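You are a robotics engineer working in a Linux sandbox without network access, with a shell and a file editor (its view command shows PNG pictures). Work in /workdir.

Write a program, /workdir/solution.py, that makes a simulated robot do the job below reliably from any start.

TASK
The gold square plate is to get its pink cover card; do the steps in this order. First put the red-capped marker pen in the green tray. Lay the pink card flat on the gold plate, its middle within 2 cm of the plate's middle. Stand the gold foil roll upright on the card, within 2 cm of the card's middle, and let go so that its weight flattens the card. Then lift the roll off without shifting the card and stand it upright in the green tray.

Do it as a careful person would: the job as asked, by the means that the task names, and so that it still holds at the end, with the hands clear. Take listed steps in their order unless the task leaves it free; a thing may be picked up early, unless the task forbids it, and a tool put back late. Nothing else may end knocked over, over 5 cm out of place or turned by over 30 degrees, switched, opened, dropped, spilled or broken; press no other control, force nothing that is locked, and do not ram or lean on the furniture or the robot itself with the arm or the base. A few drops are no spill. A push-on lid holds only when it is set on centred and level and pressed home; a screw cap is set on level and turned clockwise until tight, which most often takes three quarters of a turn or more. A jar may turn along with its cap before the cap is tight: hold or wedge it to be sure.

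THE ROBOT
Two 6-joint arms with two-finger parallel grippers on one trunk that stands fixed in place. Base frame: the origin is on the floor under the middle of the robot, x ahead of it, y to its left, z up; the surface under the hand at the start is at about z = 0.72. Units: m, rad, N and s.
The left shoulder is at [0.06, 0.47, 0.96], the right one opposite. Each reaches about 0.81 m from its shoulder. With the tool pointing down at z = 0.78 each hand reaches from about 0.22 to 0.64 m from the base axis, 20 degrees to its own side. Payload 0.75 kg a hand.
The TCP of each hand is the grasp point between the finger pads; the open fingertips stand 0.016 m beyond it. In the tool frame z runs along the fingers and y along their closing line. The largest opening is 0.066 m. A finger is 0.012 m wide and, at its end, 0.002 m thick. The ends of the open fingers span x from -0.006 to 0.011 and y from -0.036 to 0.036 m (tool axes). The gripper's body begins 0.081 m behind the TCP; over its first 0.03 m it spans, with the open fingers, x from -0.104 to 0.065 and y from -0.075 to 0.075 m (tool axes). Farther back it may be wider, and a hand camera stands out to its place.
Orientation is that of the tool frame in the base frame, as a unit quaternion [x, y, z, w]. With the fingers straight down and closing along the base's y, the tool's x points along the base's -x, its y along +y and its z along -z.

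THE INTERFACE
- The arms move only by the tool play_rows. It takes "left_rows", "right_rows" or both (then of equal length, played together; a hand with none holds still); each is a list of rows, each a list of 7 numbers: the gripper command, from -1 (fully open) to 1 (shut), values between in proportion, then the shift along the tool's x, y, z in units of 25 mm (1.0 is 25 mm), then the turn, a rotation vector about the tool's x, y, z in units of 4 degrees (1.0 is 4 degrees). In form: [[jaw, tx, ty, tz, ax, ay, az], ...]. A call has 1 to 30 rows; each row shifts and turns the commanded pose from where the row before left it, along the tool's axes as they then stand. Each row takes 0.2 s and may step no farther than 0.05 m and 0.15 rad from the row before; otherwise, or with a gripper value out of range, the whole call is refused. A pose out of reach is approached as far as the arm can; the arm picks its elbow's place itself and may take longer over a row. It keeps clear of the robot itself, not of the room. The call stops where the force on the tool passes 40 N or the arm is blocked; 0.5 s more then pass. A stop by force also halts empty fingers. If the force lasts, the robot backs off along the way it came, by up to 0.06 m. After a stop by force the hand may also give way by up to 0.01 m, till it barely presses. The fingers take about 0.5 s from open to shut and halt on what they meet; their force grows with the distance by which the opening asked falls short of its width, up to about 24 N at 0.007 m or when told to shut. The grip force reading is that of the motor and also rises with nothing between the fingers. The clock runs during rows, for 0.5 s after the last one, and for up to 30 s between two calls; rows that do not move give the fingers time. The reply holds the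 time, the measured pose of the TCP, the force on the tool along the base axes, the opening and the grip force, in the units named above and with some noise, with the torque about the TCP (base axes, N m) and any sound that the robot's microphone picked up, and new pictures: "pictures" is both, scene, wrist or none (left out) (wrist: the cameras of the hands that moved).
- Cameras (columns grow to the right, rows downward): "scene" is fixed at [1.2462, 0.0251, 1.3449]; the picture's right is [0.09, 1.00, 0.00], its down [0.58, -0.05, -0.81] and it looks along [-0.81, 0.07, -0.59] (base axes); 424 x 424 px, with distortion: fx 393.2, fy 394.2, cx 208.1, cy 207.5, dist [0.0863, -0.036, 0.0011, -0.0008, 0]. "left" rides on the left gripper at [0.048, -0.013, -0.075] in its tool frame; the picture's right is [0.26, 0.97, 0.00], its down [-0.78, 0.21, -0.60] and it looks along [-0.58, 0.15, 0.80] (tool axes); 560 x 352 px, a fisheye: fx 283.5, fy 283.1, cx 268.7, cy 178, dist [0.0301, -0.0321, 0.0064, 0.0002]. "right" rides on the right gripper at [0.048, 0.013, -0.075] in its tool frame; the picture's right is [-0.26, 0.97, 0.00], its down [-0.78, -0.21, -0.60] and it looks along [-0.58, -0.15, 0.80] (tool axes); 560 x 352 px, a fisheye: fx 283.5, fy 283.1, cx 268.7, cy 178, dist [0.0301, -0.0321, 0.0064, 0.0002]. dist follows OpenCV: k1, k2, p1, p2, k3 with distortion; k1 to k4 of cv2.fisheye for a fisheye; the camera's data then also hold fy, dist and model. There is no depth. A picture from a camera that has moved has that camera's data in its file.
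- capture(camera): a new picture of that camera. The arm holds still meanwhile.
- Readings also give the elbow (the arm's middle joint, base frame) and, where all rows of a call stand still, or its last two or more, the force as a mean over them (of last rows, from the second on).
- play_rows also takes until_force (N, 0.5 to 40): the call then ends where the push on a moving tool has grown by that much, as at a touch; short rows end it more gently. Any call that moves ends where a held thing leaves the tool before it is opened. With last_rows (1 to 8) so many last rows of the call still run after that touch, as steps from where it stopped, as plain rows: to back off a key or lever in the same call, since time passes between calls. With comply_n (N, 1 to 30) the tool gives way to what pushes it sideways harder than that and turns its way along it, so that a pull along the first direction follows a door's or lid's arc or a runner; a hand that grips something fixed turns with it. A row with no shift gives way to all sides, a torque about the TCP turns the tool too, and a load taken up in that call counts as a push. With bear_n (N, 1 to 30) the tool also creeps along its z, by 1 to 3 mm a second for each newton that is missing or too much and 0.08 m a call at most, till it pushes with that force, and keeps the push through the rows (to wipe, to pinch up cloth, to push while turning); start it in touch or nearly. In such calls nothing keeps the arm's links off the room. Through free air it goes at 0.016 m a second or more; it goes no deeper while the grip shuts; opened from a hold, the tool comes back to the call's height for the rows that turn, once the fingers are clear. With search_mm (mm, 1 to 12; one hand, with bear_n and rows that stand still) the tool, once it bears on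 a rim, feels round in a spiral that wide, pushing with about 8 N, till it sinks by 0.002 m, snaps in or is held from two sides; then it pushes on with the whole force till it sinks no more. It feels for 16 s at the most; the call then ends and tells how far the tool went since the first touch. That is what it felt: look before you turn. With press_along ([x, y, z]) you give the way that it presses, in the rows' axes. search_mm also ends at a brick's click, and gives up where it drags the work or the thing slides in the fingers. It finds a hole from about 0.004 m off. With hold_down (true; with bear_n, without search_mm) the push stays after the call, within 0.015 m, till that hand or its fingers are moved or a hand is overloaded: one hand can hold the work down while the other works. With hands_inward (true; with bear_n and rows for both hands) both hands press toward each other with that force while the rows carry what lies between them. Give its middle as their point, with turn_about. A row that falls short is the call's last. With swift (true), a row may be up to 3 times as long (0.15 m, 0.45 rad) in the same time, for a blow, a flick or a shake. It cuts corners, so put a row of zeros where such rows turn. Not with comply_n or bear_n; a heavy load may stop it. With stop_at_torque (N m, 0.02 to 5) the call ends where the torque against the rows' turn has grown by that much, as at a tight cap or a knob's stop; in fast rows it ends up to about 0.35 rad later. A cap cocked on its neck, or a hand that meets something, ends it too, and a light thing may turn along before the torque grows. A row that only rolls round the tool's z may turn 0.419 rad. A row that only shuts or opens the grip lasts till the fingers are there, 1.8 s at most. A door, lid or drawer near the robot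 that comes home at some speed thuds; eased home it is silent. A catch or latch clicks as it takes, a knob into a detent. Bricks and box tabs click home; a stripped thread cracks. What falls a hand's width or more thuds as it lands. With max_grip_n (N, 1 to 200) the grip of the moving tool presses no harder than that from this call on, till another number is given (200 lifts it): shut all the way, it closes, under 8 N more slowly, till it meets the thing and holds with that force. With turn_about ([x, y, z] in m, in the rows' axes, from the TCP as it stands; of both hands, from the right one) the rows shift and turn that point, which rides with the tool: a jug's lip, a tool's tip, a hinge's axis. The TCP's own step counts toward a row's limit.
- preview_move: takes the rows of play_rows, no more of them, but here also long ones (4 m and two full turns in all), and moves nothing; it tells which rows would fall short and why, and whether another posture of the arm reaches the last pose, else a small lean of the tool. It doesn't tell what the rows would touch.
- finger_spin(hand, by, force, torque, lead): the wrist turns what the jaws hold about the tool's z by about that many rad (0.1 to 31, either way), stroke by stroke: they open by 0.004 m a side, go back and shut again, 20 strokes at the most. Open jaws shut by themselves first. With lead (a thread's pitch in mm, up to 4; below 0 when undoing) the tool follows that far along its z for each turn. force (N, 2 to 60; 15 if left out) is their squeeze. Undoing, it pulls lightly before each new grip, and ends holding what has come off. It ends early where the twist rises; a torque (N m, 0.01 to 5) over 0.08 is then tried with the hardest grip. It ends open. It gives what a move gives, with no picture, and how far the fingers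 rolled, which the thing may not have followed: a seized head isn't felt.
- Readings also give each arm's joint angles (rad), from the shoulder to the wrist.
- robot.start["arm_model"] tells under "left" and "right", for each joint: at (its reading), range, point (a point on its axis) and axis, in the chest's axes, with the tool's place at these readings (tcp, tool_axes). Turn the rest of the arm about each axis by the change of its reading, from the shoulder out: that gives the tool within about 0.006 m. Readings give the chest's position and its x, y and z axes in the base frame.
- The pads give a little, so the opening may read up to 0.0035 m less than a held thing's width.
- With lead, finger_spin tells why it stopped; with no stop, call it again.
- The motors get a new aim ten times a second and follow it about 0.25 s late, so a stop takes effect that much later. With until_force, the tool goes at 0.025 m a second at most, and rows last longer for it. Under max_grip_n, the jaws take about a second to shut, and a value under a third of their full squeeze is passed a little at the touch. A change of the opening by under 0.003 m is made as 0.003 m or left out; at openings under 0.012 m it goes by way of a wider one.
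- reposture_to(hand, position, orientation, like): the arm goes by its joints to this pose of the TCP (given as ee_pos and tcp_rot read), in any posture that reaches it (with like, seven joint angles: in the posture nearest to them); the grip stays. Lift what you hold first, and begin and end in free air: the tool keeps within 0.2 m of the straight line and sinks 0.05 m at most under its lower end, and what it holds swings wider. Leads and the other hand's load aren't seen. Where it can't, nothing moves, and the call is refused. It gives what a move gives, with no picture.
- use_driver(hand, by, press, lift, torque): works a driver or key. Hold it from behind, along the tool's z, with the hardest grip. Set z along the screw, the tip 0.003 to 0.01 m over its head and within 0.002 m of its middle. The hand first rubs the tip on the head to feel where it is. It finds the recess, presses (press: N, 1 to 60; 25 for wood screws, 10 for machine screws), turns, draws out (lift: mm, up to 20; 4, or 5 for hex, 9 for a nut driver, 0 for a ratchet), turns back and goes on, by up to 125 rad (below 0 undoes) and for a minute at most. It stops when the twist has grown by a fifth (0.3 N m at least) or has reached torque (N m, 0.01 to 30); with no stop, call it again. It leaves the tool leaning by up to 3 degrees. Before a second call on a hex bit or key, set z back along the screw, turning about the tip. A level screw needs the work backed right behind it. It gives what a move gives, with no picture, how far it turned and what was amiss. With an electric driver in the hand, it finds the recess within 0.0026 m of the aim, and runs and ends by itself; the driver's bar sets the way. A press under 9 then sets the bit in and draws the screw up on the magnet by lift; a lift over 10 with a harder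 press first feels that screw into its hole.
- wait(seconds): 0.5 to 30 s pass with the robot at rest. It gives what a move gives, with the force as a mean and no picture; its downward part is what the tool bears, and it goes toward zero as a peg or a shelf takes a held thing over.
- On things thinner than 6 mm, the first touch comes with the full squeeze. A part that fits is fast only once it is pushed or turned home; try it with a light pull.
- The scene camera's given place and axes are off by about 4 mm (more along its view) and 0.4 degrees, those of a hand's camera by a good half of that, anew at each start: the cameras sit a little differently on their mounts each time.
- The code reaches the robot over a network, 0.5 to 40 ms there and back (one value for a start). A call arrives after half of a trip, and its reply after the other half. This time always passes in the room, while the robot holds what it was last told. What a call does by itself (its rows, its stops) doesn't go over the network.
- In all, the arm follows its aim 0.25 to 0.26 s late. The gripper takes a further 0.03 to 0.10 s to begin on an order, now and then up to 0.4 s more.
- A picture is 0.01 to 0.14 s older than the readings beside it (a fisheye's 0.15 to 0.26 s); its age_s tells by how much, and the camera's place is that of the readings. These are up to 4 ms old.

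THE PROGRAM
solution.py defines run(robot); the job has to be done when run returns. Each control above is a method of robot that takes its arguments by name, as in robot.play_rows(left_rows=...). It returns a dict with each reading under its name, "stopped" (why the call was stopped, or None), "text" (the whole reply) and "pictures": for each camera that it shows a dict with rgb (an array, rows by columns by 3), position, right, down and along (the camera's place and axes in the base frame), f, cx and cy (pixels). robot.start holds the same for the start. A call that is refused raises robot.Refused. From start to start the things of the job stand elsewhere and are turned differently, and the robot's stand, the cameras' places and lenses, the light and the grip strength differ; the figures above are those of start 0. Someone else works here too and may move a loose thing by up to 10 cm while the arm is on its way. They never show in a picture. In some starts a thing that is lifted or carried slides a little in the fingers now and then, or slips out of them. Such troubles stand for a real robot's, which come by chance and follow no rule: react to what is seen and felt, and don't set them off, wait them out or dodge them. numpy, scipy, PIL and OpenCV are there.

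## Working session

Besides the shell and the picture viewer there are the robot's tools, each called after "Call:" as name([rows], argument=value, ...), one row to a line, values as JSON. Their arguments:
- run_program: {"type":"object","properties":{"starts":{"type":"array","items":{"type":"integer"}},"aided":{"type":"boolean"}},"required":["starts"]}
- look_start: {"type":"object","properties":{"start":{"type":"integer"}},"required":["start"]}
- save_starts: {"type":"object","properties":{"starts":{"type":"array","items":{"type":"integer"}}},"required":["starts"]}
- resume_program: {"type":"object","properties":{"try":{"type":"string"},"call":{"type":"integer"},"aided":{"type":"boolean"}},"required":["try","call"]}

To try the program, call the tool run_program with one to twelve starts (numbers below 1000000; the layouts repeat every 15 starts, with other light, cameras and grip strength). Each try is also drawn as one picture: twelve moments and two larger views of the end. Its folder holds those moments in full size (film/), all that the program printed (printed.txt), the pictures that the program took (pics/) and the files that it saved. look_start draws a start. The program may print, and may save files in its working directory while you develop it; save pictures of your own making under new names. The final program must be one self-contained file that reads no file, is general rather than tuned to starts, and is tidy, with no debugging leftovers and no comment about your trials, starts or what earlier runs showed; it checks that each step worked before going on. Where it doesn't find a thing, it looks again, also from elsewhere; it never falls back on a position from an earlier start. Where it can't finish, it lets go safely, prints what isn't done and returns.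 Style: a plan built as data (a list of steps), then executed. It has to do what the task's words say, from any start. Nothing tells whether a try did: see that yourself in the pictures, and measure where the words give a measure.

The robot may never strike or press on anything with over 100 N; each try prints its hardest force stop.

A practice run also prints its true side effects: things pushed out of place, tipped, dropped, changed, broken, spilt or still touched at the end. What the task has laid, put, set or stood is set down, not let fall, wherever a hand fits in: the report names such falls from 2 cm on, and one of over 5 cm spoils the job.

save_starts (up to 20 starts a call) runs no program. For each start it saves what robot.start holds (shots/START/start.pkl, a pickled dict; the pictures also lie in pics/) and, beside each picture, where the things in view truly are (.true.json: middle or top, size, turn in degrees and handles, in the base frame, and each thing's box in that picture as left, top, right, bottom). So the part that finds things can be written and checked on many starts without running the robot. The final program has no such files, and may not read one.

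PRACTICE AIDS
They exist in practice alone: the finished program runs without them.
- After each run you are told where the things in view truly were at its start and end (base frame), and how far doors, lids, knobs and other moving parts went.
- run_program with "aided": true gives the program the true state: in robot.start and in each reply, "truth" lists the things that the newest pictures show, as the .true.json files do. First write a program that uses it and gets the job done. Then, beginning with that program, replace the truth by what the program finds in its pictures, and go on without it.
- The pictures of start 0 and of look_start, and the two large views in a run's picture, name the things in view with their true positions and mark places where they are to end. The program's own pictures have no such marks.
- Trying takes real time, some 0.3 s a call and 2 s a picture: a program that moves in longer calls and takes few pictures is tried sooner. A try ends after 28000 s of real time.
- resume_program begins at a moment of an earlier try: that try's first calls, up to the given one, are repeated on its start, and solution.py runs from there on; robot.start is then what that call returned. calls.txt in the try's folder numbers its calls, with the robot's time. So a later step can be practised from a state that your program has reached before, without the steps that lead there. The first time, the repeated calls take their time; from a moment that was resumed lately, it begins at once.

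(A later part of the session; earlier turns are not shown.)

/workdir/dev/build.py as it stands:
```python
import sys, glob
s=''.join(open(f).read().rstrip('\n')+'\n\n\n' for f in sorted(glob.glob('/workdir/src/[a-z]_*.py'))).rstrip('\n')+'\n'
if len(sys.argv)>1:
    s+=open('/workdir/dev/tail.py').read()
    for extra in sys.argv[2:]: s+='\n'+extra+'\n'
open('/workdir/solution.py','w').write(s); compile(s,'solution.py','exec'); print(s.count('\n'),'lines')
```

```bash
cd /workdir && cat src/d_planner.py; cat dev/mid.py; cat dev/tail.py; df -h . | tail -1
```

```text
# ---------------------------------------------------------------- ways to hold and to set down each thing

def pen_grips(things, arm):
    """Across the barrel, the fingertips just over what it lies on."""
    along, heading, dip, lean, roll = block((-0.02, 0, 0.02), (0, np.pi), deg([90, 78, 67, 58]),
                                            deg([0, -10, 10, -20, 20]), (0, np.pi)).T
    pen = things['pen']
    R = rot_z(pen.yaw) @ rot_x(lean) @ pointing(heading, dip, roll)
    hands = Pose(pen.p + np.outer(along, pen.R[:, 0]), R) @ Pose([-PAD[0], 0, 0])
    tips = hands.place(finger_points(0.026))[..., 2].min(1)
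    hands = hands.moved(((span('pen', pen)[0] + 0.002 - tips) / R[:, 2, 2])[:, None] * R[..., 2])
    return hands, (along / 0.03) ** 2 + (lean / deg(12)) ** 2 + excess(dip, deg(80), -deg(35))


def card_grips(things, arm):
    """By its faces where it overhangs, the fingers nearly level and the camera above the card."""
    end, along, across, heading, dip = block((-1, 1), (0.039, 0.045, 0.051), (-0.018, -0.009, 0, 0.009, 0.018),
                                             deg(range(-90, 91, 10)), deg([6, 11])).T
    tip, back = np.c_[-along, across], -np.c_[np.cos(heading), np.sin(heading)]
    depth = ((SHAPES['card'].half[:2] - tip * np.sign(back)) / np.maximum(np.abs(back), 1e-6)).min(1)
    card = things['card'] @ Pose(R=rot_z((end < 0) * np.pi))
    hands = card @ Pose(np.c_[tip, 0 * end], pointing(heading, dip, arm.sense * np.pi / 2)) @ Pose([-PAD[0], 0, -0.016])
    if 'roll' in things:
        far_rim = ((things['roll'].p - hands.p) * unit(hands.R[..., 2] * [1, 1, 0])).sum(1) + SHAPES['roll'].half[0]
        hands.p[:, 2] = things['card'].p[2] + np.maximum(far_rim, 0.016) * np.tan(dip) + 0.001
    cost = (1.2 * np.sin(heading) ** 2 + 0.6 * np.sin(2 * heading) ** 2 + excess(depth, 0.024, 0.012)
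            + excess(depth, 0.018, -0.006) + dip + 0.3 * (np.abs(across) + along) / 0.02)
    return hands, np.where(things['card'].p[2] > TABLE + 0.05, cost, np.inf)


def roll_grips(things, arm):
    """Across its diameter: standing, above its middle, so that it hangs straight; lying, aslant from one end."""
    roll = things['roll']
    if on_end(roll):
        heading, dip, spin = block(deg(range(0, 360, 10)), deg([20, 28, 36, 45, 52, 60, 70, 80, 90]), (0, np.pi)).T
        hands = Pose(roll.p + 0.014 * UP, pointing(heading, dip, spin)) @ Pose(-PAD)
        return hands, ((dip - deg(65)) / deg(35)) ** 2 + excess(dip, deg(45), -deg(15)) + 0.3 * spin
    end, back, dip, lean, spin = block((0, np.pi), (0.005, 0.02), deg(range(15, 91, 5)), deg(range(-40, 41, 10)),
                                       (0, np.pi)).T
    pads = Pose(np.outer(back, [-1, 0, 0]), rot_x(lean) @ pointing(0, dip, spin))
    hands = Pose(roll.p, rot_z(bearing(roll.R[:, 2]) + end)) @ pads @ Pose(-PAD - 0.002 * UP)
    clear = hands.place(finger_points(OPEN))[..., 2].min(1) > span('roll', roll)[0] + 0.003
    return hands, np.where(clear, (lean / deg(25)) ** 2 + excess(back, 0.005, 0.009), np.inf)


def seated(name, inside):
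    """A thing's pose in the tool frame once the jaws have centred it and squared it to their faces."""
    axis, middle = inside.R[:, AXIS.get(name, 2)], inside.p * [1, 0, 1]
    if name == 'roll':
        return Pose(middle, rot_y(np.arctan2(axis[0], axis[2])))
    squared = unit(axis * [1, 0, 1]) if name == 'pen' else np.array([0, np.sign(axis[1]), 0])
    return Pose(middle, rotation(np.cross(axis, squared)) @ inside.R)


def as_it_rests(rests, costs, things):
    return rests, costs


def spun(rests, costs, things):
    """The pen may be set down turned about its own length."""
    index, turn = block(range(len(costs)), deg([0, -12, 12, -24, 24])).T
    index = index.astype(int)
    return rests[index] @ Pose(R=rot_x(turn)), costs[index] + (turn / deg(21)) ** 2


def leaned(rests, costs, things):
    """The card is brought down tilted, on its far edge, as the hand is too deep to hold it level so low."""
    index, side, tilt = block(range(len(costs)), range(4), deg([26, 30, 35, 41])).T
    index, half = index.astype(int), SHAPES['card'].half
    outward = rot_z(side * np.pi / 2)
    edge = outward[..., 0] * half
    R = outward @ rot_y(tilt) @ np.swapaxes(outward, 1, 2)
    cards = rests[index] @ Pose(edge, R) @ Pose(-edge)
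    points = cards.place(block(np.linspace(-1, 1, 21), np.linspace(-1, 1, 13), [-1]) * half)
    plate = things['plate']
    over_plate = gap_from_above('plate', plate, points) < 0.002
    spare = (points[..., 2] - np.where(over_plate, span('plate', plate)[1], TABLE)).min(1)
    return cards.moved(-spare[:, None] * UP), costs[index] + ((tilt - deg(24)) / deg(12)) ** 2


# opening: on the way in and out; widths: what a true hold reads; heft: its weight, in rolls; press: how far past its
# place the soft arm is led to be sure that it is borne; slide: how far it may shift along and about the tool's axes.
Handling = namedtuple('Handling', 'grips attitudes opening widths heft press slide')
HANDLING = {
    'pen': Handling(pen_grips, spun, 0.040, (0.011, 0.022), 0.0, 0.001, np.r_[0.001, 0.0007, 0.001, deg([2, 3, 2])]),
    'card': Handling(card_grips, leaned, OPEN, (0.0004, 0.0035), 0.0, 0.0,
                     np.r_[0.003, 0.001, 0.003, deg([1.5, 6, 1.5])]),
    'roll': Handling(roll_grips, as_it_rests, OPEN, (0.048, 0.060), 1.0, 0.004,
                     np.r_[0.0015, 0.0007, 0.0015, deg([1.5, 4, 1.5])]),
}
APPROACH, HOVER = 0.08, 0.025


def backed_off(name, hands, distance):
    """The hand drawn back from a thing that it has let go: level from under the card, else steeply upward."""
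    return hands.moved(-distance * unit(hands.R[..., 2] * [1, 1, 0 if name == 'card' else 1.6]))


# ---------------------------------------------------------------- places: resting poses with their costs

def standing(name, spots, yaws, tilts=(0,)):
    index, yaw, tilt = block(range(len(spots)), yaws, tilts).T
    height = np.where(tilt == 0, SHAPES[name].half[2], SHAPES[name].half[0])
    return Pose(spots[index.astype(int)] + np.outer(height, UP), rot_z(yaw) @ rot_y(tilt))


def on_middle_of(bearer, things, name, arm):
    rests = standing(name, np.array([[*things[bearer].p[:2], span(bearer, things[bearer])[1]]]), deg(range(0, 360, 8)))
    return rests, excess(room_round(name, rests, things, bearer, 'plate'), 0.02, -0.015)


def inside_tray(things, name, arm):
    tray = things['tray']
    spots = tray.place(block(np.linspace(-0.072, 0.072, 9), np.linspace(-0.038, 0.038, 5), [TRAY_FLOOR - tray.p[2]]))
    rests = standing(name, spots, tray.yaw + deg(range(0, 360, 15)))
    room = room_round(name, rests, things)
    cost = excess(room, 0.028, -0.016)
    if name == 'pen':
        cost += 0.6 * np.clip(1 - np.abs(((tray.p - rests.p) * rests.R[..., 1]).sum(1)) / 0.04, 0, 1)
    fits = (room > 0.009) & in_tray(things, rests.place(BODY[name])).all(1)
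    return rests[fits], cost[fits]


def within_reach_of(taker, footprints, busy, things, name, arm):
    """Empty table from which an arm can take a thing on. The table is sure to be there between where things stood.

    A roll that has toppled and cannot be stood up at once may be laid down with its top end toward that arm.
    """
    taker, tree, sides = taker or arm, KDTree(busy[:, :2]), ConvexHull(footprints[:, :2]).equations

    def outside(points):
        return (points[:, :2] @ sides[:, :2].T + sides[:, 2]).max(1)

    toppled = name == 'roll' and not upright(things[name])
    step = 0.025 if toppled else 0.015
    spots = block(np.arange(0.2, 0.7, step), np.arange(-0.75, 0.75, step), [TABLE])
    spots = spots[(outside(spots) < 0.01) & (apart(spots, taker.shoulder) < 0.69) & (apart(spots, arm.shoulder) < 0.72)
                  & (tree.query(spots[:, :2])[0] > 0.03)]
    rests = standing(name, spots, deg(range(0, 360, 15)), deg([0, 90, -90] if toppled else [0]))
    outward = unit((rests.p - taker.shoulder) * [1, 1, 0])
    reach = 0.59 + 0.09 * (rests.R[..., 0] * outward).sum(1) ** 4 if name == 'pen' else 0.69
    spare = reach - apart(rests.p, taker.shoulder)
    room = np.minimum(tree.query(rests.place(SURFACE[name])[..., :2])[0].min(1), tree.query(rests.p[:, :2])[0] - 0.025)
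    cost = (excess(spare, 0.07, -0.05) + excess(outside(rests.p), -0.04, 0.035) + excess(room, 0.035, -0.02)
            + excess(room_round(name, rests, things), 0.06, -0.04) + 2 * apart(rests.p, things[name].p)
            + (rests.R[:, 2, 2] < 0.5) * (4 + 3 * (1 + (rests.R[..., 2] * outward).sum(1)) ** 2))
    fits = (spare > 0) & (room > 0.006)
    return rests[fits], cost[fits]


# ---------------------------------------------------------------- choosing among them

def room_to(things, points, *ignored):
    """The least distance of each set of points from the things and from the shelf on the robot's stand."""
    shelf = np.stack([points[..., 0] - 0.19, np.abs(points[..., 1]) - 0.6, points[..., 2] - 0.83], -1)
    gaps = [gap(name, pose, points) for name, pose in things.items() if name not in ignored]
    return np.min(gaps + [norm(np.maximum(shelf, 0))], 0).min(-1)


def room_round(name, poses, things, *ignored):
    return room_to(things, poses.place(SURFACE[name]), name, *ignored)


def hand_room(hands, opening, things, name):
    """The room round the hand; its fingers may come up to the named thing and down to the table."""
    body = hands.place(BODY_POINTS)
    return np.minimum.reduce([room_to(things, hands.place(finger_points(opening)), name), room_to(things, body) - 0.004,
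                              body[..., 2].min(-1) - TABLE - 0.004])


def cramped(room):
    return np.where(room > 0.006, excess(room, 0.022, -0.012), np.inf)


def cheapest(costs, added, bound=np.inf):
    """The index and total of the cheapest choice, working out the added cost only where it can matter."""
    order, best = np.argsort(costs), None
    for first in range(0, len(order), 40):
        batch = order[first:first + 40]
        batch = batch[costs[batch] < bound]
        if len(batch) == 0:
            break
        totals = costs[batch] + added(batch)
        if totals.min() < bound:
            best, bound = batch[totals.argmin()], totals.min()
    return best, bound


def choose_release(arm, branch, start, name, inside, targets, things, bound=np.inf, inertia=0.25):
    """The best pose for the hand that holds a thing so to set it down, or None, and its cost."""
    poses, costs = targets
    hands = poses @ inside.inv()
    usable = hands.R[:, 2, 2] < -0.2
    hands, costs = hands[usable], costs[usable]
    q = arm.solve(hands, branch)
    costs = costs + arm.strain(q, HANDLING[name].heft) + inertia * norm(np.nan_to_num(q) - start)
    others = {other: pose for other, pose in things.items() if other != name}

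    def added(batch):
        hand = hands[batch]
        ways = [backed_off(name, hand, 0.03), backed_off(name, hand, 0.065), hand.moved(HOVER * UP)]
        postures = [arm.solve(way, branch) for way in ways]
        strain = np.max([arm.strain(p) + 1e3 * (np.abs(p - q[batch]).max(1) > 1) for p in postures], 0)
        opening, bearer = HANDLING[name].opening, 'plate' if name == 'card' else None
        return 0.5 * strain + cramped(np.min([hand_room(way, opening, others, bearer) for way in [hand, *ways[:2]]], 0))

    best, cost = cheapest(costs, added, bound)
    return None if best is None else hands[best], cost


# rest: where the thing is to come to rest.
Route = namedtuple('Route', 'cost arm branch grip place rest', defaults=[None] * 5)
NO_ROUTE = Route(60.0)


def choose_route(arm, name, place, things):
    """The best grip by which this arm can take a thing to a place."""
    handling, best = HANDLING[name], NO_ROUTE
    targets = handling.attitudes(*place(things, name, arm), things=things)
    grips, grip_costs = handling.grips(things, arm)
    ways = [grips, grips @ Pose([0, 0, -APPROACH / 2]), grips @ Pose([0, 0, -APPROACH]), grips.moved(HOVER * UP)]
    choices = []
    for branch in (1, -1):
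        postures = np.array([arm.solve(way, branch) for way in ways])
        costs = grip_costs + arm.strain(postures[0], handling.heft) + 0.5 * arm.strain(postures[1:]).max(0)
        usable = np.flatnonzero(np.isfinite(costs) & (np.ptp(postures, axis=0).max(1) < 1))
        costs = costs[usable] + cramped(np.min([hand_room(way[usable], handling.opening, things, name)
                                                for way in ways[:3]], 0, initial=1.0))
        choices += [(cost, branch, i, postures[0, i]) for cost, i in zip(costs, usable)]
    for cost, branch, i, q in sorted(choices, key=lambda choice: choice[0]):
        if cost >= best.cost:
            break
        inside = seated(name, grips[i].inv() @ things[name])
        release, more = choose_release(arm, branch, q, name, inside, targets, things, best.cost - cost)
        if release is not None:
            best = Route(cost + more, arm, branch, grips[i], place, release @ inside)
    return best


def slide_ends(things):
    """Where to press on a card that lies askew, so that the plate bears the push, and where to draw that spot to."""
    card, plate = things['card'], things['plate']
    spots = card.place(block(np.linspace(-1, 1, 43), np.linspace(-1, 1, 25), [0]) * SHAPES['card'].half)
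    margins = np.minimum(*((SHAPES[name].half - np.abs(things[name].local(spots)))[:, :2].min(1)
                           for name in ('card', 'plate')))
    if margins.max() < 0.003:
        raise DeadEnd('the card lies off the plate, where it cannot be taken up')
    lead = spots[(np.minimum(margins, 0.013) - 0.1 * apart(spots, card.p)).argmax()] - card.p
    ends = np.array([card.p + lead, plate.p + unit(lead) * min(norm(lead), 0.03)])
    return ends * [1, 1, 0] + (span('plate', plate)[1] + 0.002) * UP


def choose_slide(arm, things):
    """The best way for this arm to set its shut fingertips on the card and slide it."""
    heading, dip, spin = block(deg(range(0, 360, 15)), deg([90, 75, 60, 50, 40]), (0, np.pi)).T
    R, others = pointing(heading, dip, spin), {name: pose for name, pose in things.items() if name != 'card'}
    ways = [Pose(spot + lift * UP - R @ TIP, R) for spot in slide_ends(things) for lift in (0, APPROACH)]
    postures = np.array([arm.solve(way, 1) for way in ways])
    costs = (arm.strain(postures).max(0) + 1e3 * (np.ptp(postures, axis=0).max(1) > 1) + excess(dip, deg(75), -deg(30))
             + cramped(np.min([hand_room(way, 0.0, others, 'plate') for way in ways], 0)))
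    best = costs.argmin()
    return Route(costs[best], arm, 1, ways[0][best]) if costs[best] < NO_ROUTE.cost else NO_ROUTE


# A path may be bent aside at the waist, or drawn in or out at the elbow.
DETOURS = [np.r_[waist, 0, elbow, 0, 0, 0] for waist, elbow in ((0, 0), (0, 0.15), (0.08, 0), (-0.08, 0), (0, -0.1))]


def choose_path(arm, goal, things, load):
    """Joint angles from here to the goal, no higher than is needed to clear all things; load is in the tool frame."""
    points = np.vstack([finger_points(max(arm.width, arm.opening)), BODY_POINTS, load])
    margin = 0.02 if len(load) else 0.035
    ends = np.array([arm.q, goal])
    heights = arm.pose_at(ends).p[:, 2]

    def room(q):
        placed = arm.pose_at(q).place(points)
        return np.minimum(room_to(things, placed), placed[..., 2].min(-1) - TABLE - 0.005)

    def steps(a, b):
        way = arm.pose_at(np.linspace(a, b, 9)).p
        return max(norm(np.diff(way, axis=0)).sum() / 0.03, np.abs(b - a)[3:].sum() / 0.11, np.abs(b - a).max() / 0.1)

    start_room, goal_room = np.minimum(room(ends) - 0.005, margin)
    best, best_spare = None, -np.inf
    tops = np.arange(0.95 if goal[WRIST] * arm.branch < 0 else min(heights.min(), 1.05), 1.12, 0.015)
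    for detour, top in itertools.product(DETOURS, tops):
        a, b = arm.at_height(ends + detour, np.maximum(heights, top))
        shares = eased(steps(a, b))
        across = arm.at_height(a + np.outer(shares, b - a), np.maximum(heights[0] + shares * np.diff(heights), top))
        up, down = (np.linspace(c, d, int(steps(c, d) * 1.5 + 1.5))[1:] for c, d in ((arm.q, a), (b, goal)))
        path = np.vstack([up, across, down, goal])
        tool = arm.pose_at(path).p
        needed = np.minimum(start_room + 0.25 * norm(tool - arm.pose.p), goal_room + 0.25 * norm(tool - tool[-1]))
        spare = (room(path) - np.minimum(needed, margin)).min()
        if spare >= 0:
            return path
        if spare > best_spare:
            best, best_spare = path, spare
    if best_spare < -0.01:
        raise Trouble(f'the {arm.side} arm has no free way')
    return best


"""mid.py runs/...: the scene picture at the stock-taking at which the roll stood on the card, cropped, with the measured offset."""
exec(open('/workdir/dev/ov.py').read().split("if __name__")[0])
tiles=[]
for run in sys.argv[1:]:
    run=os.path.basename(run); D=load(run); L=D['log']; best=None
    for i,l in enumerate(L,1):
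        if 'model' in l and l['kw']['camera']=='scene' and len(l['model']['things'])==5:
            t={n:Pose(*p) for n,p in l['model']['things'].items()}
            if t['card'].p[2]<0.75 and apart(t['roll'].p,t['card'].p)<0.04: best=(i,t,l['reply']['pictures']['scene'])
    if not best: print(run,'none'); continue
    i,t,pic=best; last={n:Pose(*p) for n,p in [l for l in L if 'model' in l][-1]['model']['things'].items()}
    print(run,i,'roll-card %.1f card-plate %.1f card shift after %.1f'%(1e3*apart(t['roll'].p,t['card'].p),1e3*apart(t['plate'].p,t['card'].p),1e3*apart(last['card'].p,t['card'].p)))
    u,v=Lens(pic).pixels(picture_pose(pic).local(t['card'].p[None]+[0,0,0.02]))[0].astype(int)
    im=np.pad((255*(pic['rgb']/255)**0.7).astype(np.uint8),((50,50),(50,50),(0,0)))[v:v+100,u:u+100]
    im=cv2.resize(im,None,fx=3,fy=3,interpolation=cv2.INTER_CUBIC); cv2.putText(im,run[4:],(5,20),0,0.6,(255,255,0),2); tiles.append(im)
sheet(tiles,'/workdir/pics/mid.png',4)


# ================================================================ development only
import pickle as _pickle, time as _time, traceback as _traceback
np.set_printoptions(linewidth=220, suppress=True, precision=1)
_N = {'tray': 'tray', 'card': 'lot card', 'roll': 'foil roll', 'plate': 'blanking plate', 'pen': 'marker pen'}
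_LOG, _T, _STATE = [], {}, {'clock': 0.0}


class _Spy:
    def __init__(self, robot):
        self.r, self.start, self.Refused = robot, robot.start, robot.Refused

    def __getattr__(self, name):
        def call(**kw):
            reply = getattr(self.r, name)(**kw)
            _LOG.append(dict(name=name, kw=kw, reply=reply))
            _STATE['clock'] = reply.get('clock', _STATE['clock'])
            for t in reply.get('truth') or []:
                _T[t['name']] = t
            if len(_LOG) > 700:
                raise RuntimeError('too many calls')
            if reply['stopped']:
                print('   STOP', len(_LOG), reply['stopped'])
            return reply
        return call


def _wrap(cls, name, after):
    inner = getattr(cls, name)

    def outer(self, *a, **k):
        before = _time.process_time()
        try:
            return inner(self, *a, **k)
        finally:
            after(self, _time.process_time() - before, *a, **k)
    setattr(cls, name, outer)


def _say(text):
    _LINES.append(f"  {len(_LOG):3d} {_STATE['clock']:5.1f} {text}")


_print, _LINES = print, []


def print(*words):
    _LINES.append(' '.join(map(str, words)))
    if not _LINES[-1].startswith('Next'):
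        _print(len(_LOG), *words)


def _looked(job, dt, arm=None):
    _LOG[-1]['model'] = dict(things={n: (p.p, p.R) for n, p in job.things.items()}, doubtful=set(job.doubtful), load=job.load and (job.load.name, job.load.gripped.p, job.load.gripped.R),
                             arms={a.side: dict(q=a.q.copy(), error=a.error.copy(), pose=(a.pose.p, a.pose.R), mount=(a.mount.p, a.mount.R), width=a.width, doubt=a.doubt.copy()) for a in job.arms})
    out = ''
    for n, p in job.things.items():
        mark = '!' if n in job.doubtful else ''
        out += f' {n}{mark}' + (f"{((p.p - _T[_N[n]]['centre']) * 1000).round().astype(int).tolist()}".replace(' ', '') if _N[n] in _T else f'{(p.p * 1000).round().astype(int).tolist()}'.replace(' ', ''))
    if arm:
        e = arm.pose.offset(arm.chain(arm.q)[2])
        out += f' | {arm.side} off {e[:3] * 1000} {np.degrees(e[3:])} loc {arm.error[8:11] * 1000}'
    if job.load:
        e = job.load.inside.offset(job.load.gripped); n = job.load.name
        out += f' | slid {e[:3] * 1000} {np.degrees(e[3:])}' + (f" tilt {_T[_N[n]]['tilt']}" if _N[n] in _T else '')
    _say(f'look {dt:.1f}s' + out)


def _moved(arm, dt, pose, **k):
    e = arm.pose.offset(pose)
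    _say(f'move {arm.side} to {(pose.p * 1000).round()} err {e[:3] * 1000} {np.degrees(e[3:])} w {arm.width * 1000:.1f}/{arm.squeeze} play {(arm.play[:, 1:3] * 1000).round().ravel()}')


def _travelled(job, dt, arm, pose, branch):
    e = arm.pose.offset(pose)
    _say(f'travel {dt:.1f}s {arm.side} to {(pose.p * 1000).round()} dip {np.degrees(np.arcsin(-pose.R[2, 2])):.0f} err {e[:3] * 1000} {np.degrees(e[3:])} q {arm.q.round(2).tolist()} w {arm.width * 1000:.1f}')


_wrap(Job, 'look', _looked)
_wrap(Arm, 'move', _moved)
_wrap(Job, 'travel', _travelled)
_wrap(Arm, 'set_opening', lambda arm, dt, opening, rows=1: opening != OPEN and _say(f'jaw {opening * 1000:.0f} -> {arm.width * 1000:.1f}/{arm.squeeze}'))
_run = run


_REACHED, _first = 0, first_undone


def first_undone(reached, things):
    global _REACHED
    reached, _REACHED = max(reached, _REACHED), 0
    return _first(reached, things)


def run(robot):
    for camera in ('left', 'right'):
        if camera not in robot.start['pictures']:
            robot.start['pictures'][camera] = robot.capture(camera=camera)['pictures'][camera]
    for t in robot.start.get('truth') or []:
        _T[t['name']] = t
    try:
        _run(_Spy(robot))
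    except Exception:
        print(_traceback.format_exc())
    finally:
        open('dev.txt', 'w').write('\n'.join(_LINES) + '\n')
        _pickle.dump(dict(start=robot.start, log=_LOG), open('log.pkl', 'wb'))
/dev/vda        252G  3.4G   78G   5% /
```

```bash
cd /workdir && cat dev/drop.txt; python3 dev/build.py dev "_DROP='roll'" "$(cat dev/drop.txt)"; ls runs | tail -20
```

```text
_sweep, _init, _D = Arm.sweep, Job.__init__, {}
def _seeded(self, robot):
    _init(self, robot)
    rng = np.random.default_rng(int(robot.start['pictures']['scene']['rgb'].sum()))
    _D.update(job=self, rng=rng, skip=int(rng.integers(0, 2)))
def _dropping(arm, path):
    job, rng = _D['job'], _D['rng']
    if job.load and job.load.name == _DROP and len(path) > 8:
        _D['skip'] -= 1
        if _D['skip'] == -1:
            _sweep(arm, path[:int(len(path) * rng.uniform(0.25, 0.85))])
            tilt = rng.uniform(15, 40) * rng.choice([-1, 1])
            for t in (tilt, -tilt, tilt / 2, -tilt / 2):
                try:
                    arm.move(arm.pose.moved(0.008 * UP) @ Pose(R=rot_y(deg(t))))
                    break
                except Trouble:
                    pass
            arm.set_opening(OPEN)
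            arm.move(arm.pose.moved(0.03 * UP))
            arm.set_opening(0.0)
            raise Trouble(f'HARNESS dropped the {_DROP} at tilt {t:.0f}')
    _sweep(arm, path)
Job.__init__, Arm.sweep = _seeded, _dropping
1765 lines
029_start118
029_start119
029_start120
029_start121
029_start122
029_start123
030_start200
030_start201
030_start202
030_start203
030_start204
030_start205
030_start206
030_start207
030_start208
030_start210
030_start211
030_start213
031_start200
032_start200
```

Call:
run_program(starts=[203,209,212,214,215,216], aided=true)

```text
start 203: the program ran to its end; ended at 395 s after 247 calls; force stops 0; side effects: foil roll was dropped, not set down; foil roll was let fall 7 cm into its place; picture: runs/033_start203/film.png
truly, at the start (base frame, m): marker pen middle [0.412, 0.31, 0.729], turned 142.0 degrees; tray middle [0.55, -0.078, 0.737], turned -157.0 degrees; lot card middle [0.638, 0.343, 0.804], turned -120.0 degrees; blanking plate middle [0.465, 0.168, 0.724], turned -171.0 degrees; foil roll middle [0.638, 0.343, 0.761], turned -120.0 degrees
truly, at the end (base frame, m): marker pen middle [0.55, -0.131, 0.732], turned 20.0 degrees; tray middle [0.549, -0.077, 0.737], turned -157.0 degrees; lot card middle [0.467, 0.171, 0.73], turned -126.0 degrees; blanking plate middle [0.465, 0.168, 0.724], turned -171.0 degrees; foil roll middle [0.497, -0.079, 0.765], turned 128.0 degrees
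14 the pen is no longer where it was
159 HARNESS dropped the roll at tilt -39
175 the roll is no longer where it was
200 the roll cannot be set down there as it is held
200 the roll cannot be set down there as it is held
200 the roll cannot be set down there as it is held
200 the roll cannot be set down there as it is held
247 The job is done.

start 209: the program ran to its end; ended at 749 s after 389 calls; force stops 19, the hardest at 66 N; side effects: foil roll tipped; face was pushed out of place; foil roll was dropped, not set down; lot card doesn't lie flat; picture: runs/033_start209/film.png
truly, at the start (base frame, m): marker pen middle [0.24, 0.511, 0.729], turned 132.0 degrees; tray middle [0.639, 0.467, 0.737], turned -7.0 degrees; lot card middle [0.28, 0.765, 0.804], turned -31.0 degrees; blanking plate middle [0.351, 0.536, 0.724], turned 67.0 degrees; foil roll middle [0.28, 0.765, 0.761], turned -31.0 degrees
truly, at the end (base frame, m): marker pen middle [0.622, 0.467, 0.733], turned 38.0 degrees; tray middle [0.637, 0.466, 0.737], turned -8.0 degrees; lot card middle [0.191, 0.586, 0.725], turned -114.0 degrees; blanking plate middle [0.135, 0.659, 0.724], turned 66.0 degrees; foil roll middle [0.399, 0.652, 0.748], turned -5.0 degrees; dusty plate middle [0.486, 0.698, 0.724], turned -135.0 degrees
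 N (the readings are from after the stop); the commanded pose is now the measured one
305 the left arm stopped: stopped in row 8 (left hand): the force on the tool passed its limit at 48 N (the readings are from after the stop); the commanded pose is now the measured one
316    STOP 316 stopped in row 8 (left hand): the force on the tool passed its limit at 66 N (the readings are from after the stop); the commanded pose is now the measured one
317 the left arm stopped: stopped in row 8 (left hand): the force on the tool passed its limit at 66 N (the readings are from after the stop); the commanded pose is now the measured one
328 the left arm stopped: out of reach
338    STOP 338 stopped in row 7 (left hand): the force on the tool passed its limit at 58 N (the readings are from after the stop); the commanded pose is now the measured one
339 the left arm stopped: stopped in row 7 (left hand): the force on the tool passed its limit at 58 N (the readings are from after the stop); the commanded pose is now the measured one
350    STOP 350 stopped in row 7 (left hand): the force on the tool passed its limit at 56 N (the readings are from after the stop); the commanded pose is now the measured one
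351 the left arm stopped: stopped in row 7 (left hand): the force on the tool passed its limit at 56 N (the readings are from after the stop); the commanded pose is now the measured one
363    STOP 363 stopped in row 7 (left hand): the force on the tool passed its limit at 53 N (the readings are from after the stop); the commanded pose is now the measured one
364 the left arm stopped: stopped in row 7 (left hand): the force on the tool passed its limit at 53 N (the readings are from after the stop); the commanded pose is now the measured one
371 the left arm stopped: out of reach
380    STOP 380 stopped in row 8 (left hand): the force on the tool passed its limit at 54 N (the readings are from after the stop); the commanded pose is now the measured one
381 the left arm stopped: stopped in row 8 (left hand): the force on the tool passed its limit at 54 N (the readings are from after the stop); the commanded pose is now the measured one
386 the card lies off the plate, where it cannot be taken up
387 the card lies off the plate, where it cannot be taken up
388 the card lies off the plate, where it cannot be taken up
389 the card lies off the plate, where it cannot be taken up
389 Not done: lay the card on the plate; stand the roll on the card; stand the roll in the tray

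start 212: the program ran to its end; ended at 475 s after 302 calls; force stops 0; side effects: none; picture: runs/033_start212/film.png
truly, at the start (base frame, m): marker pen middle [0.404, -0.026, 0.729], turned 108.0 degrees; tray middle [0.614, -0.218, 0.737], turned 94.0 degrees; lot card middle [0.369, 0.222, 0.804], turned 66.0 degrees; blanking plate middle [0.581, 0.085, 0.724], turned 60.0 degrees; foil roll middle [0.369, 0.222, 0.761], turned 66.0 degrees
truly, at the end (base frame, m): marker pen middle [0.617, -0.256, 0.733], turned 48.0 degrees; tray middle [0.614, -0.219, 0.737], turned 93.0 degrees; lot card middle [0.581, 0.079, 0.73], turned 154.0 degrees; blanking plate middle [0.58, 0.081, 0.724], turned 61.0 degrees; foil roll middle [0.588, -0.184, 0.765], turned -162.0 degrees
86 HARNESS dropped the roll at tilt 35
130    STOP 130 stopped in row 5 (left hand): the held thing left the tool; the commanded pose is now the measured one
130 the left arm stopped: stopped in row 5 (left hand): the held thing left the tool; the commanded pose is now the measured one
271 the roll is no longer where it was
302 The job is done.

start 214: the program ran to its end; ended at 342 s after 218 calls; force stops 0; side effects: none; picture: runs/033_start214/film.png
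truly, at the start (base frame, m): marker pen middle [0.552, 0.132, 0.729], turned 28.0 degrees; tray middle [0.451, -0.213, 0.737], turned -1.0 degrees; lot card middle [0.728, 0.325, 0.804], turned -121.0 degrees; blanking plate middle [0.545, -0.017, 0.724], turned 89.0 degrees; foil roll middle [0.728, 0.325, 0.761], turned -121.0 degrees
truly, at the end (base frame, m): marker pen middle [0.485, -0.194, 0.733], turned -18.0 degrees; tray middle [0.451, -0.213, 0.737], turned -1.0 degrees; lot card middle [0.548, -0.012, 0.73], turned -163.0 degrees; blanking plate middle [0.545, -0.017, 0.724], turned 89.0 degrees; foil roll middle [0.403, -0.228, 0.765], turned 135.0 degrees
126 HARNESS dropped the roll at tilt 20
147    STOP 147 stopped in row 5 (left hand): the held thing left the tool; the commanded pose is now the measured one
147 the left arm stopped: stopped in row 5 (left hand): the held thing left the tool; the commanded pose is now the measured one
218 The job is done.

start 215: the program ran to its end; ended at 275 s after 183 calls; force stops 0; side effects: none; picture: runs/033_start215/film.png
truly, at the start (base frame, m): marker pen middle [0.506, 0.268, 0.729], turned -133.0 degrees; tray middle [0.601, -0.199, 0.737], turned -35.0 degrees; lot card middle [0.596, 0.418, 0.804], turned 143.0 degrees; blanking plate middle [0.491, 0.129, 0.724], turned 31.0 degrees; foil roll middle [0.596, 0.418, 0.761], turned 143.0 degrees
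truly, at the end (base frame, m): marker pen middle [0.631, -0.218, 0.732], turned -169.0 degrees; tray middle [0.6, -0.199, 0.737], turned -35.0 degrees; lot card middle [0.504, 0.125, 0.73], turned 112.0 degrees; blanking plate middle [0.49, 0.132, 0.724], turned 30.0 degrees; foil roll middle [0.567, -0.151, 0.765], turned 111.0 degrees
144 HARNESS dropped the roll at tilt -25
183 The job is done.

start 216: the program ran to its end; ended at 228 s after 154 calls; force stops 0; side effects: none; picture: runs/033_start216/film.png
truly, at the start (base frame, m): marker pen middle [0.408, -0.048, 0.729], turned -113.0 degrees; tray middle [0.518, -0.307, 0.737], turned -97.0 degrees; lot card middle [0.67, 0.182, 0.804], turned -66.0 degrees; blanking plate middle [0.531, 0.067, 0.724], turned -131.0 degrees; foil roll middle [0.67, 0.182, 0.761], turned -66.0 degrees
truly, at the end (base frame, m): marker pen middle [0.502, -0.285, 0.733], turned -112.0 degrees; tray middle [0.517, -0.307, 0.737], turned -97.0 degrees; lot card middle [0.531, 0.069, 0.73], turned -75.0 degrees; blanking plate middle [0.531, 0.067, 0.724], turned -131.0 degrees; foil roll middle [0.532, -0.362, 0.765], turned -177.0 degrees
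120 HARNESS dropped the roll at tilt -19
154 The job is done.
```

View /workdir/runs/033_start209/film.png

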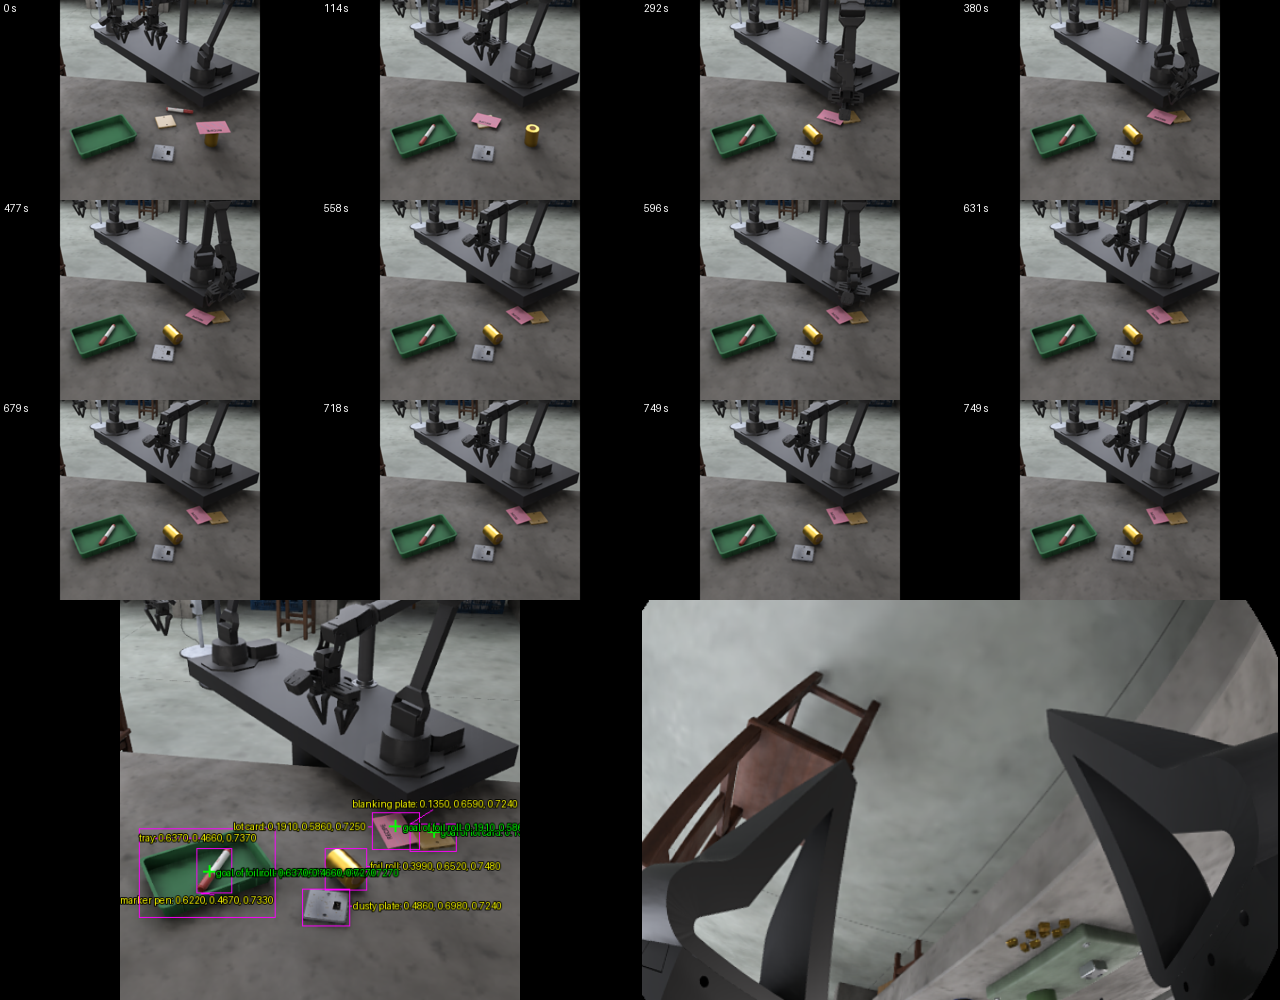

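```bash
cd /workdir && cut -c1-200 runs/033_start209/printed.txt | head -40; cat dev/seg.sh
```

```text
94 HARNESS dropped the roll at tilt -37
117    STOP 117 stopped in row 10 (left hand): the force on the tool passed its limit at 41 N (the readings are from after the stop); the commanded pose is now the measured one
118 the left arm stopped: stopped in row 10 (left hand): the force on the tool passed its limit at 41 N (the readings are from after the stop); the commanded pose is now the measured one
128    STOP 128 stopped in row 8 (left hand): the force on the tool passed its limit at 44 N (the readings are from after the stop); the commanded pose is now the measured one
129 the left arm stopped: stopped in row 8 (left hand): the force on the tool passed its limit at 44 N (the readings are from after the stop); the commanded pose is now the measured one
150    STOP 150 stopped in row 9 (left hand): the force on the tool passed its limit at 49 N (the readings are from after the stop); the commanded pose is now the measured one
151 the left arm stopped: stopped in row 9 (left hand): the force on the tool passed its limit at 49 N (the readings are from after the stop); the commanded pose is now the measured one
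158 the left arm stopped: out of reach
172    STOP 172 stopped in row 9 (left hand): the force on the tool passed its limit at 43 N (the readings are from after the stop); the commanded pose is now the measured one
173 the left arm stopped: stopped in row 9 (left hand): the force on the tool passed its limit at 43 N (the readings are from after the stop); the commanded pose is now the measured one
184    STOP 184 stopped in row 10 (left hand): the force on the tool passed its limit at 40 N (the readings are from after the stop); the commanded pose is now the measured one
185 the left arm stopped: stopped in row 10 (left hand): the force on the tool passed its limit at 40 N (the readings are from after the stop); the commanded pose is now the measured one
196    STOP 196 stopped in row 9 (left hand): the force on the tool passed its limit at 51 N (the readings are from after the stop); the commanded pose is now the measured one
197 the left arm stopped: stopped in row 9 (left hand): the force on the tool passed its limit at 51 N (the readings are from after the stop); the commanded pose is now the measured one
208    STOP 208 stopped in row 8 (left hand): the force on the tool passed its limit at 42 N (the readings are from after the stop); the commanded pose is now the measured one
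209 the left arm stopped: stopped in row 8 (left hand): the force on the tool passed its limit at 42 N (the readings are from after the stop); the commanded pose is now the measured one
220    STOP 220 stopped in row 9 (left hand): the force on the tool passed its limit at 58 N (the readings are from after the stop); the commanded pose is now the measured one
221 the left arm stopped: stopped in row 9 (left hand): the force on the tool passed its limit at 58 N (the readings are from after the stop); the commanded pose is now the measured one
232    STOP 232 stopped in row 9 (left hand): the force on the tool passed its limit at 43 N (the readings are from after the stop); the commanded pose is now the measured one
233 the left arm stopped: stopped in row 9 (left hand): the force on the tool passed its limit at 43 N (the readings are from after the stop); the commanded pose is now the measured one
245    STOP 245 stopped in row 8 (left hand): the force on the tool passed its limit at 45 N (the readings are from after the stop); the commanded pose is now the measured one
246 the left arm stopped: stopped in row 8 (left hand): the force on the tool passed its limit at 45 N (the readings are from after the stop); the commanded pose is now the measured one
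257    STOP 257 stopped in row 8 (left hand): the force on the tool passed its limit at 51 N (the readings are from after the stop); the commanded pose is now the measured one
258 the left arm stopped: stopped in row 8 (left hand): the force on the tool passed its limit at 51 N (the readings are from after the stop); the commanded pose is now the measured one
269    STOP 269 stopped in row 8 (left hand): the force on the tool passed its limit at 40 N (the readings are from after the stop); the commanded pose is now the measured one
270 the left arm stopped: stopped in row 8 (left hand): the force on the tool passed its limit at 40 N (the readings are from after the stop); the commanded pose is now the measured one
277 the left arm stopped: out of reach
286    STOP 286 stopped in row 8 (left hand): the force on the tool passed its limit at 54 N (the readings are from after the stop); the commanded pose is now the measured one
287 the left arm stopped: stopped in row 8 (left hand): the force on the tool passed its limit at 54 N (the readings are from after the stop); the commanded pose is now the measured one
294 the left arm stopped: out of reach
304    STOP 304 stopped in row 8 (left hand): the force on the tool passed its limit at 48 N (the readings are from after the stop); the commanded pose is now the measured one
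305 the left arm stopped: stopped in row 8 (left hand): the force on the tool passed its limit at 48 N (the readings are from after the stop); the commanded pose is now the measured one
316    STOP 316 stopped in row 8 (left hand): the force on the tool passed its limit at 66 N (the readings are from after the stop); the commanded pose is now the measured one
317 the left arm stopped: stopped in row 8 (left hand): the force on the tool passed its limit at 66 N (the readings are from after the stop); the commanded pose is now the measured one
328 the left arm stopped: out of reach
338    STOP 338 stopped in row 7 (left hand): the force on the tool passed its limit at 58 N (the readings are from after the stop); the commanded pose is now the measured one
339 the left arm stopped: stopped in row 7 (left hand): the force on the tool passed its limit at 58 N (the readings are from after the stop); the commanded pose is now the measured one
350    STOP 350 stopped in row 7 (left hand): the force on the tool passed its limit at 56 N (the readings are from after the stop); the commanded pose is now the measured one
351 the left arm stopped: stopped in row 7 (left hand): the force on the tool passed its limit at 56 N (the readings are from after the stop); the commanded pose is now the measured one
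363    STOP 363 stopped in row 7 (left hand): the force on the tool passed its limit at 53 N (the readings are from after the stop); the commanded pose is now the measured one
#!/bin/bash
# seg.sh RUN FROM TO : part of the dev log, shortened
awk -v a=$2 -v b=$3 '{ if ($1 ~ /^[0-9]+$/) n=$1; if (n>=a && n<=b) print }' /workdir/runs/$1/dev.txt | grep -v "^   STOP" | sed 's/ (the readings are from.*//; s/; the commanded pose is now.*//' | cut -c1-${4:-225}
```

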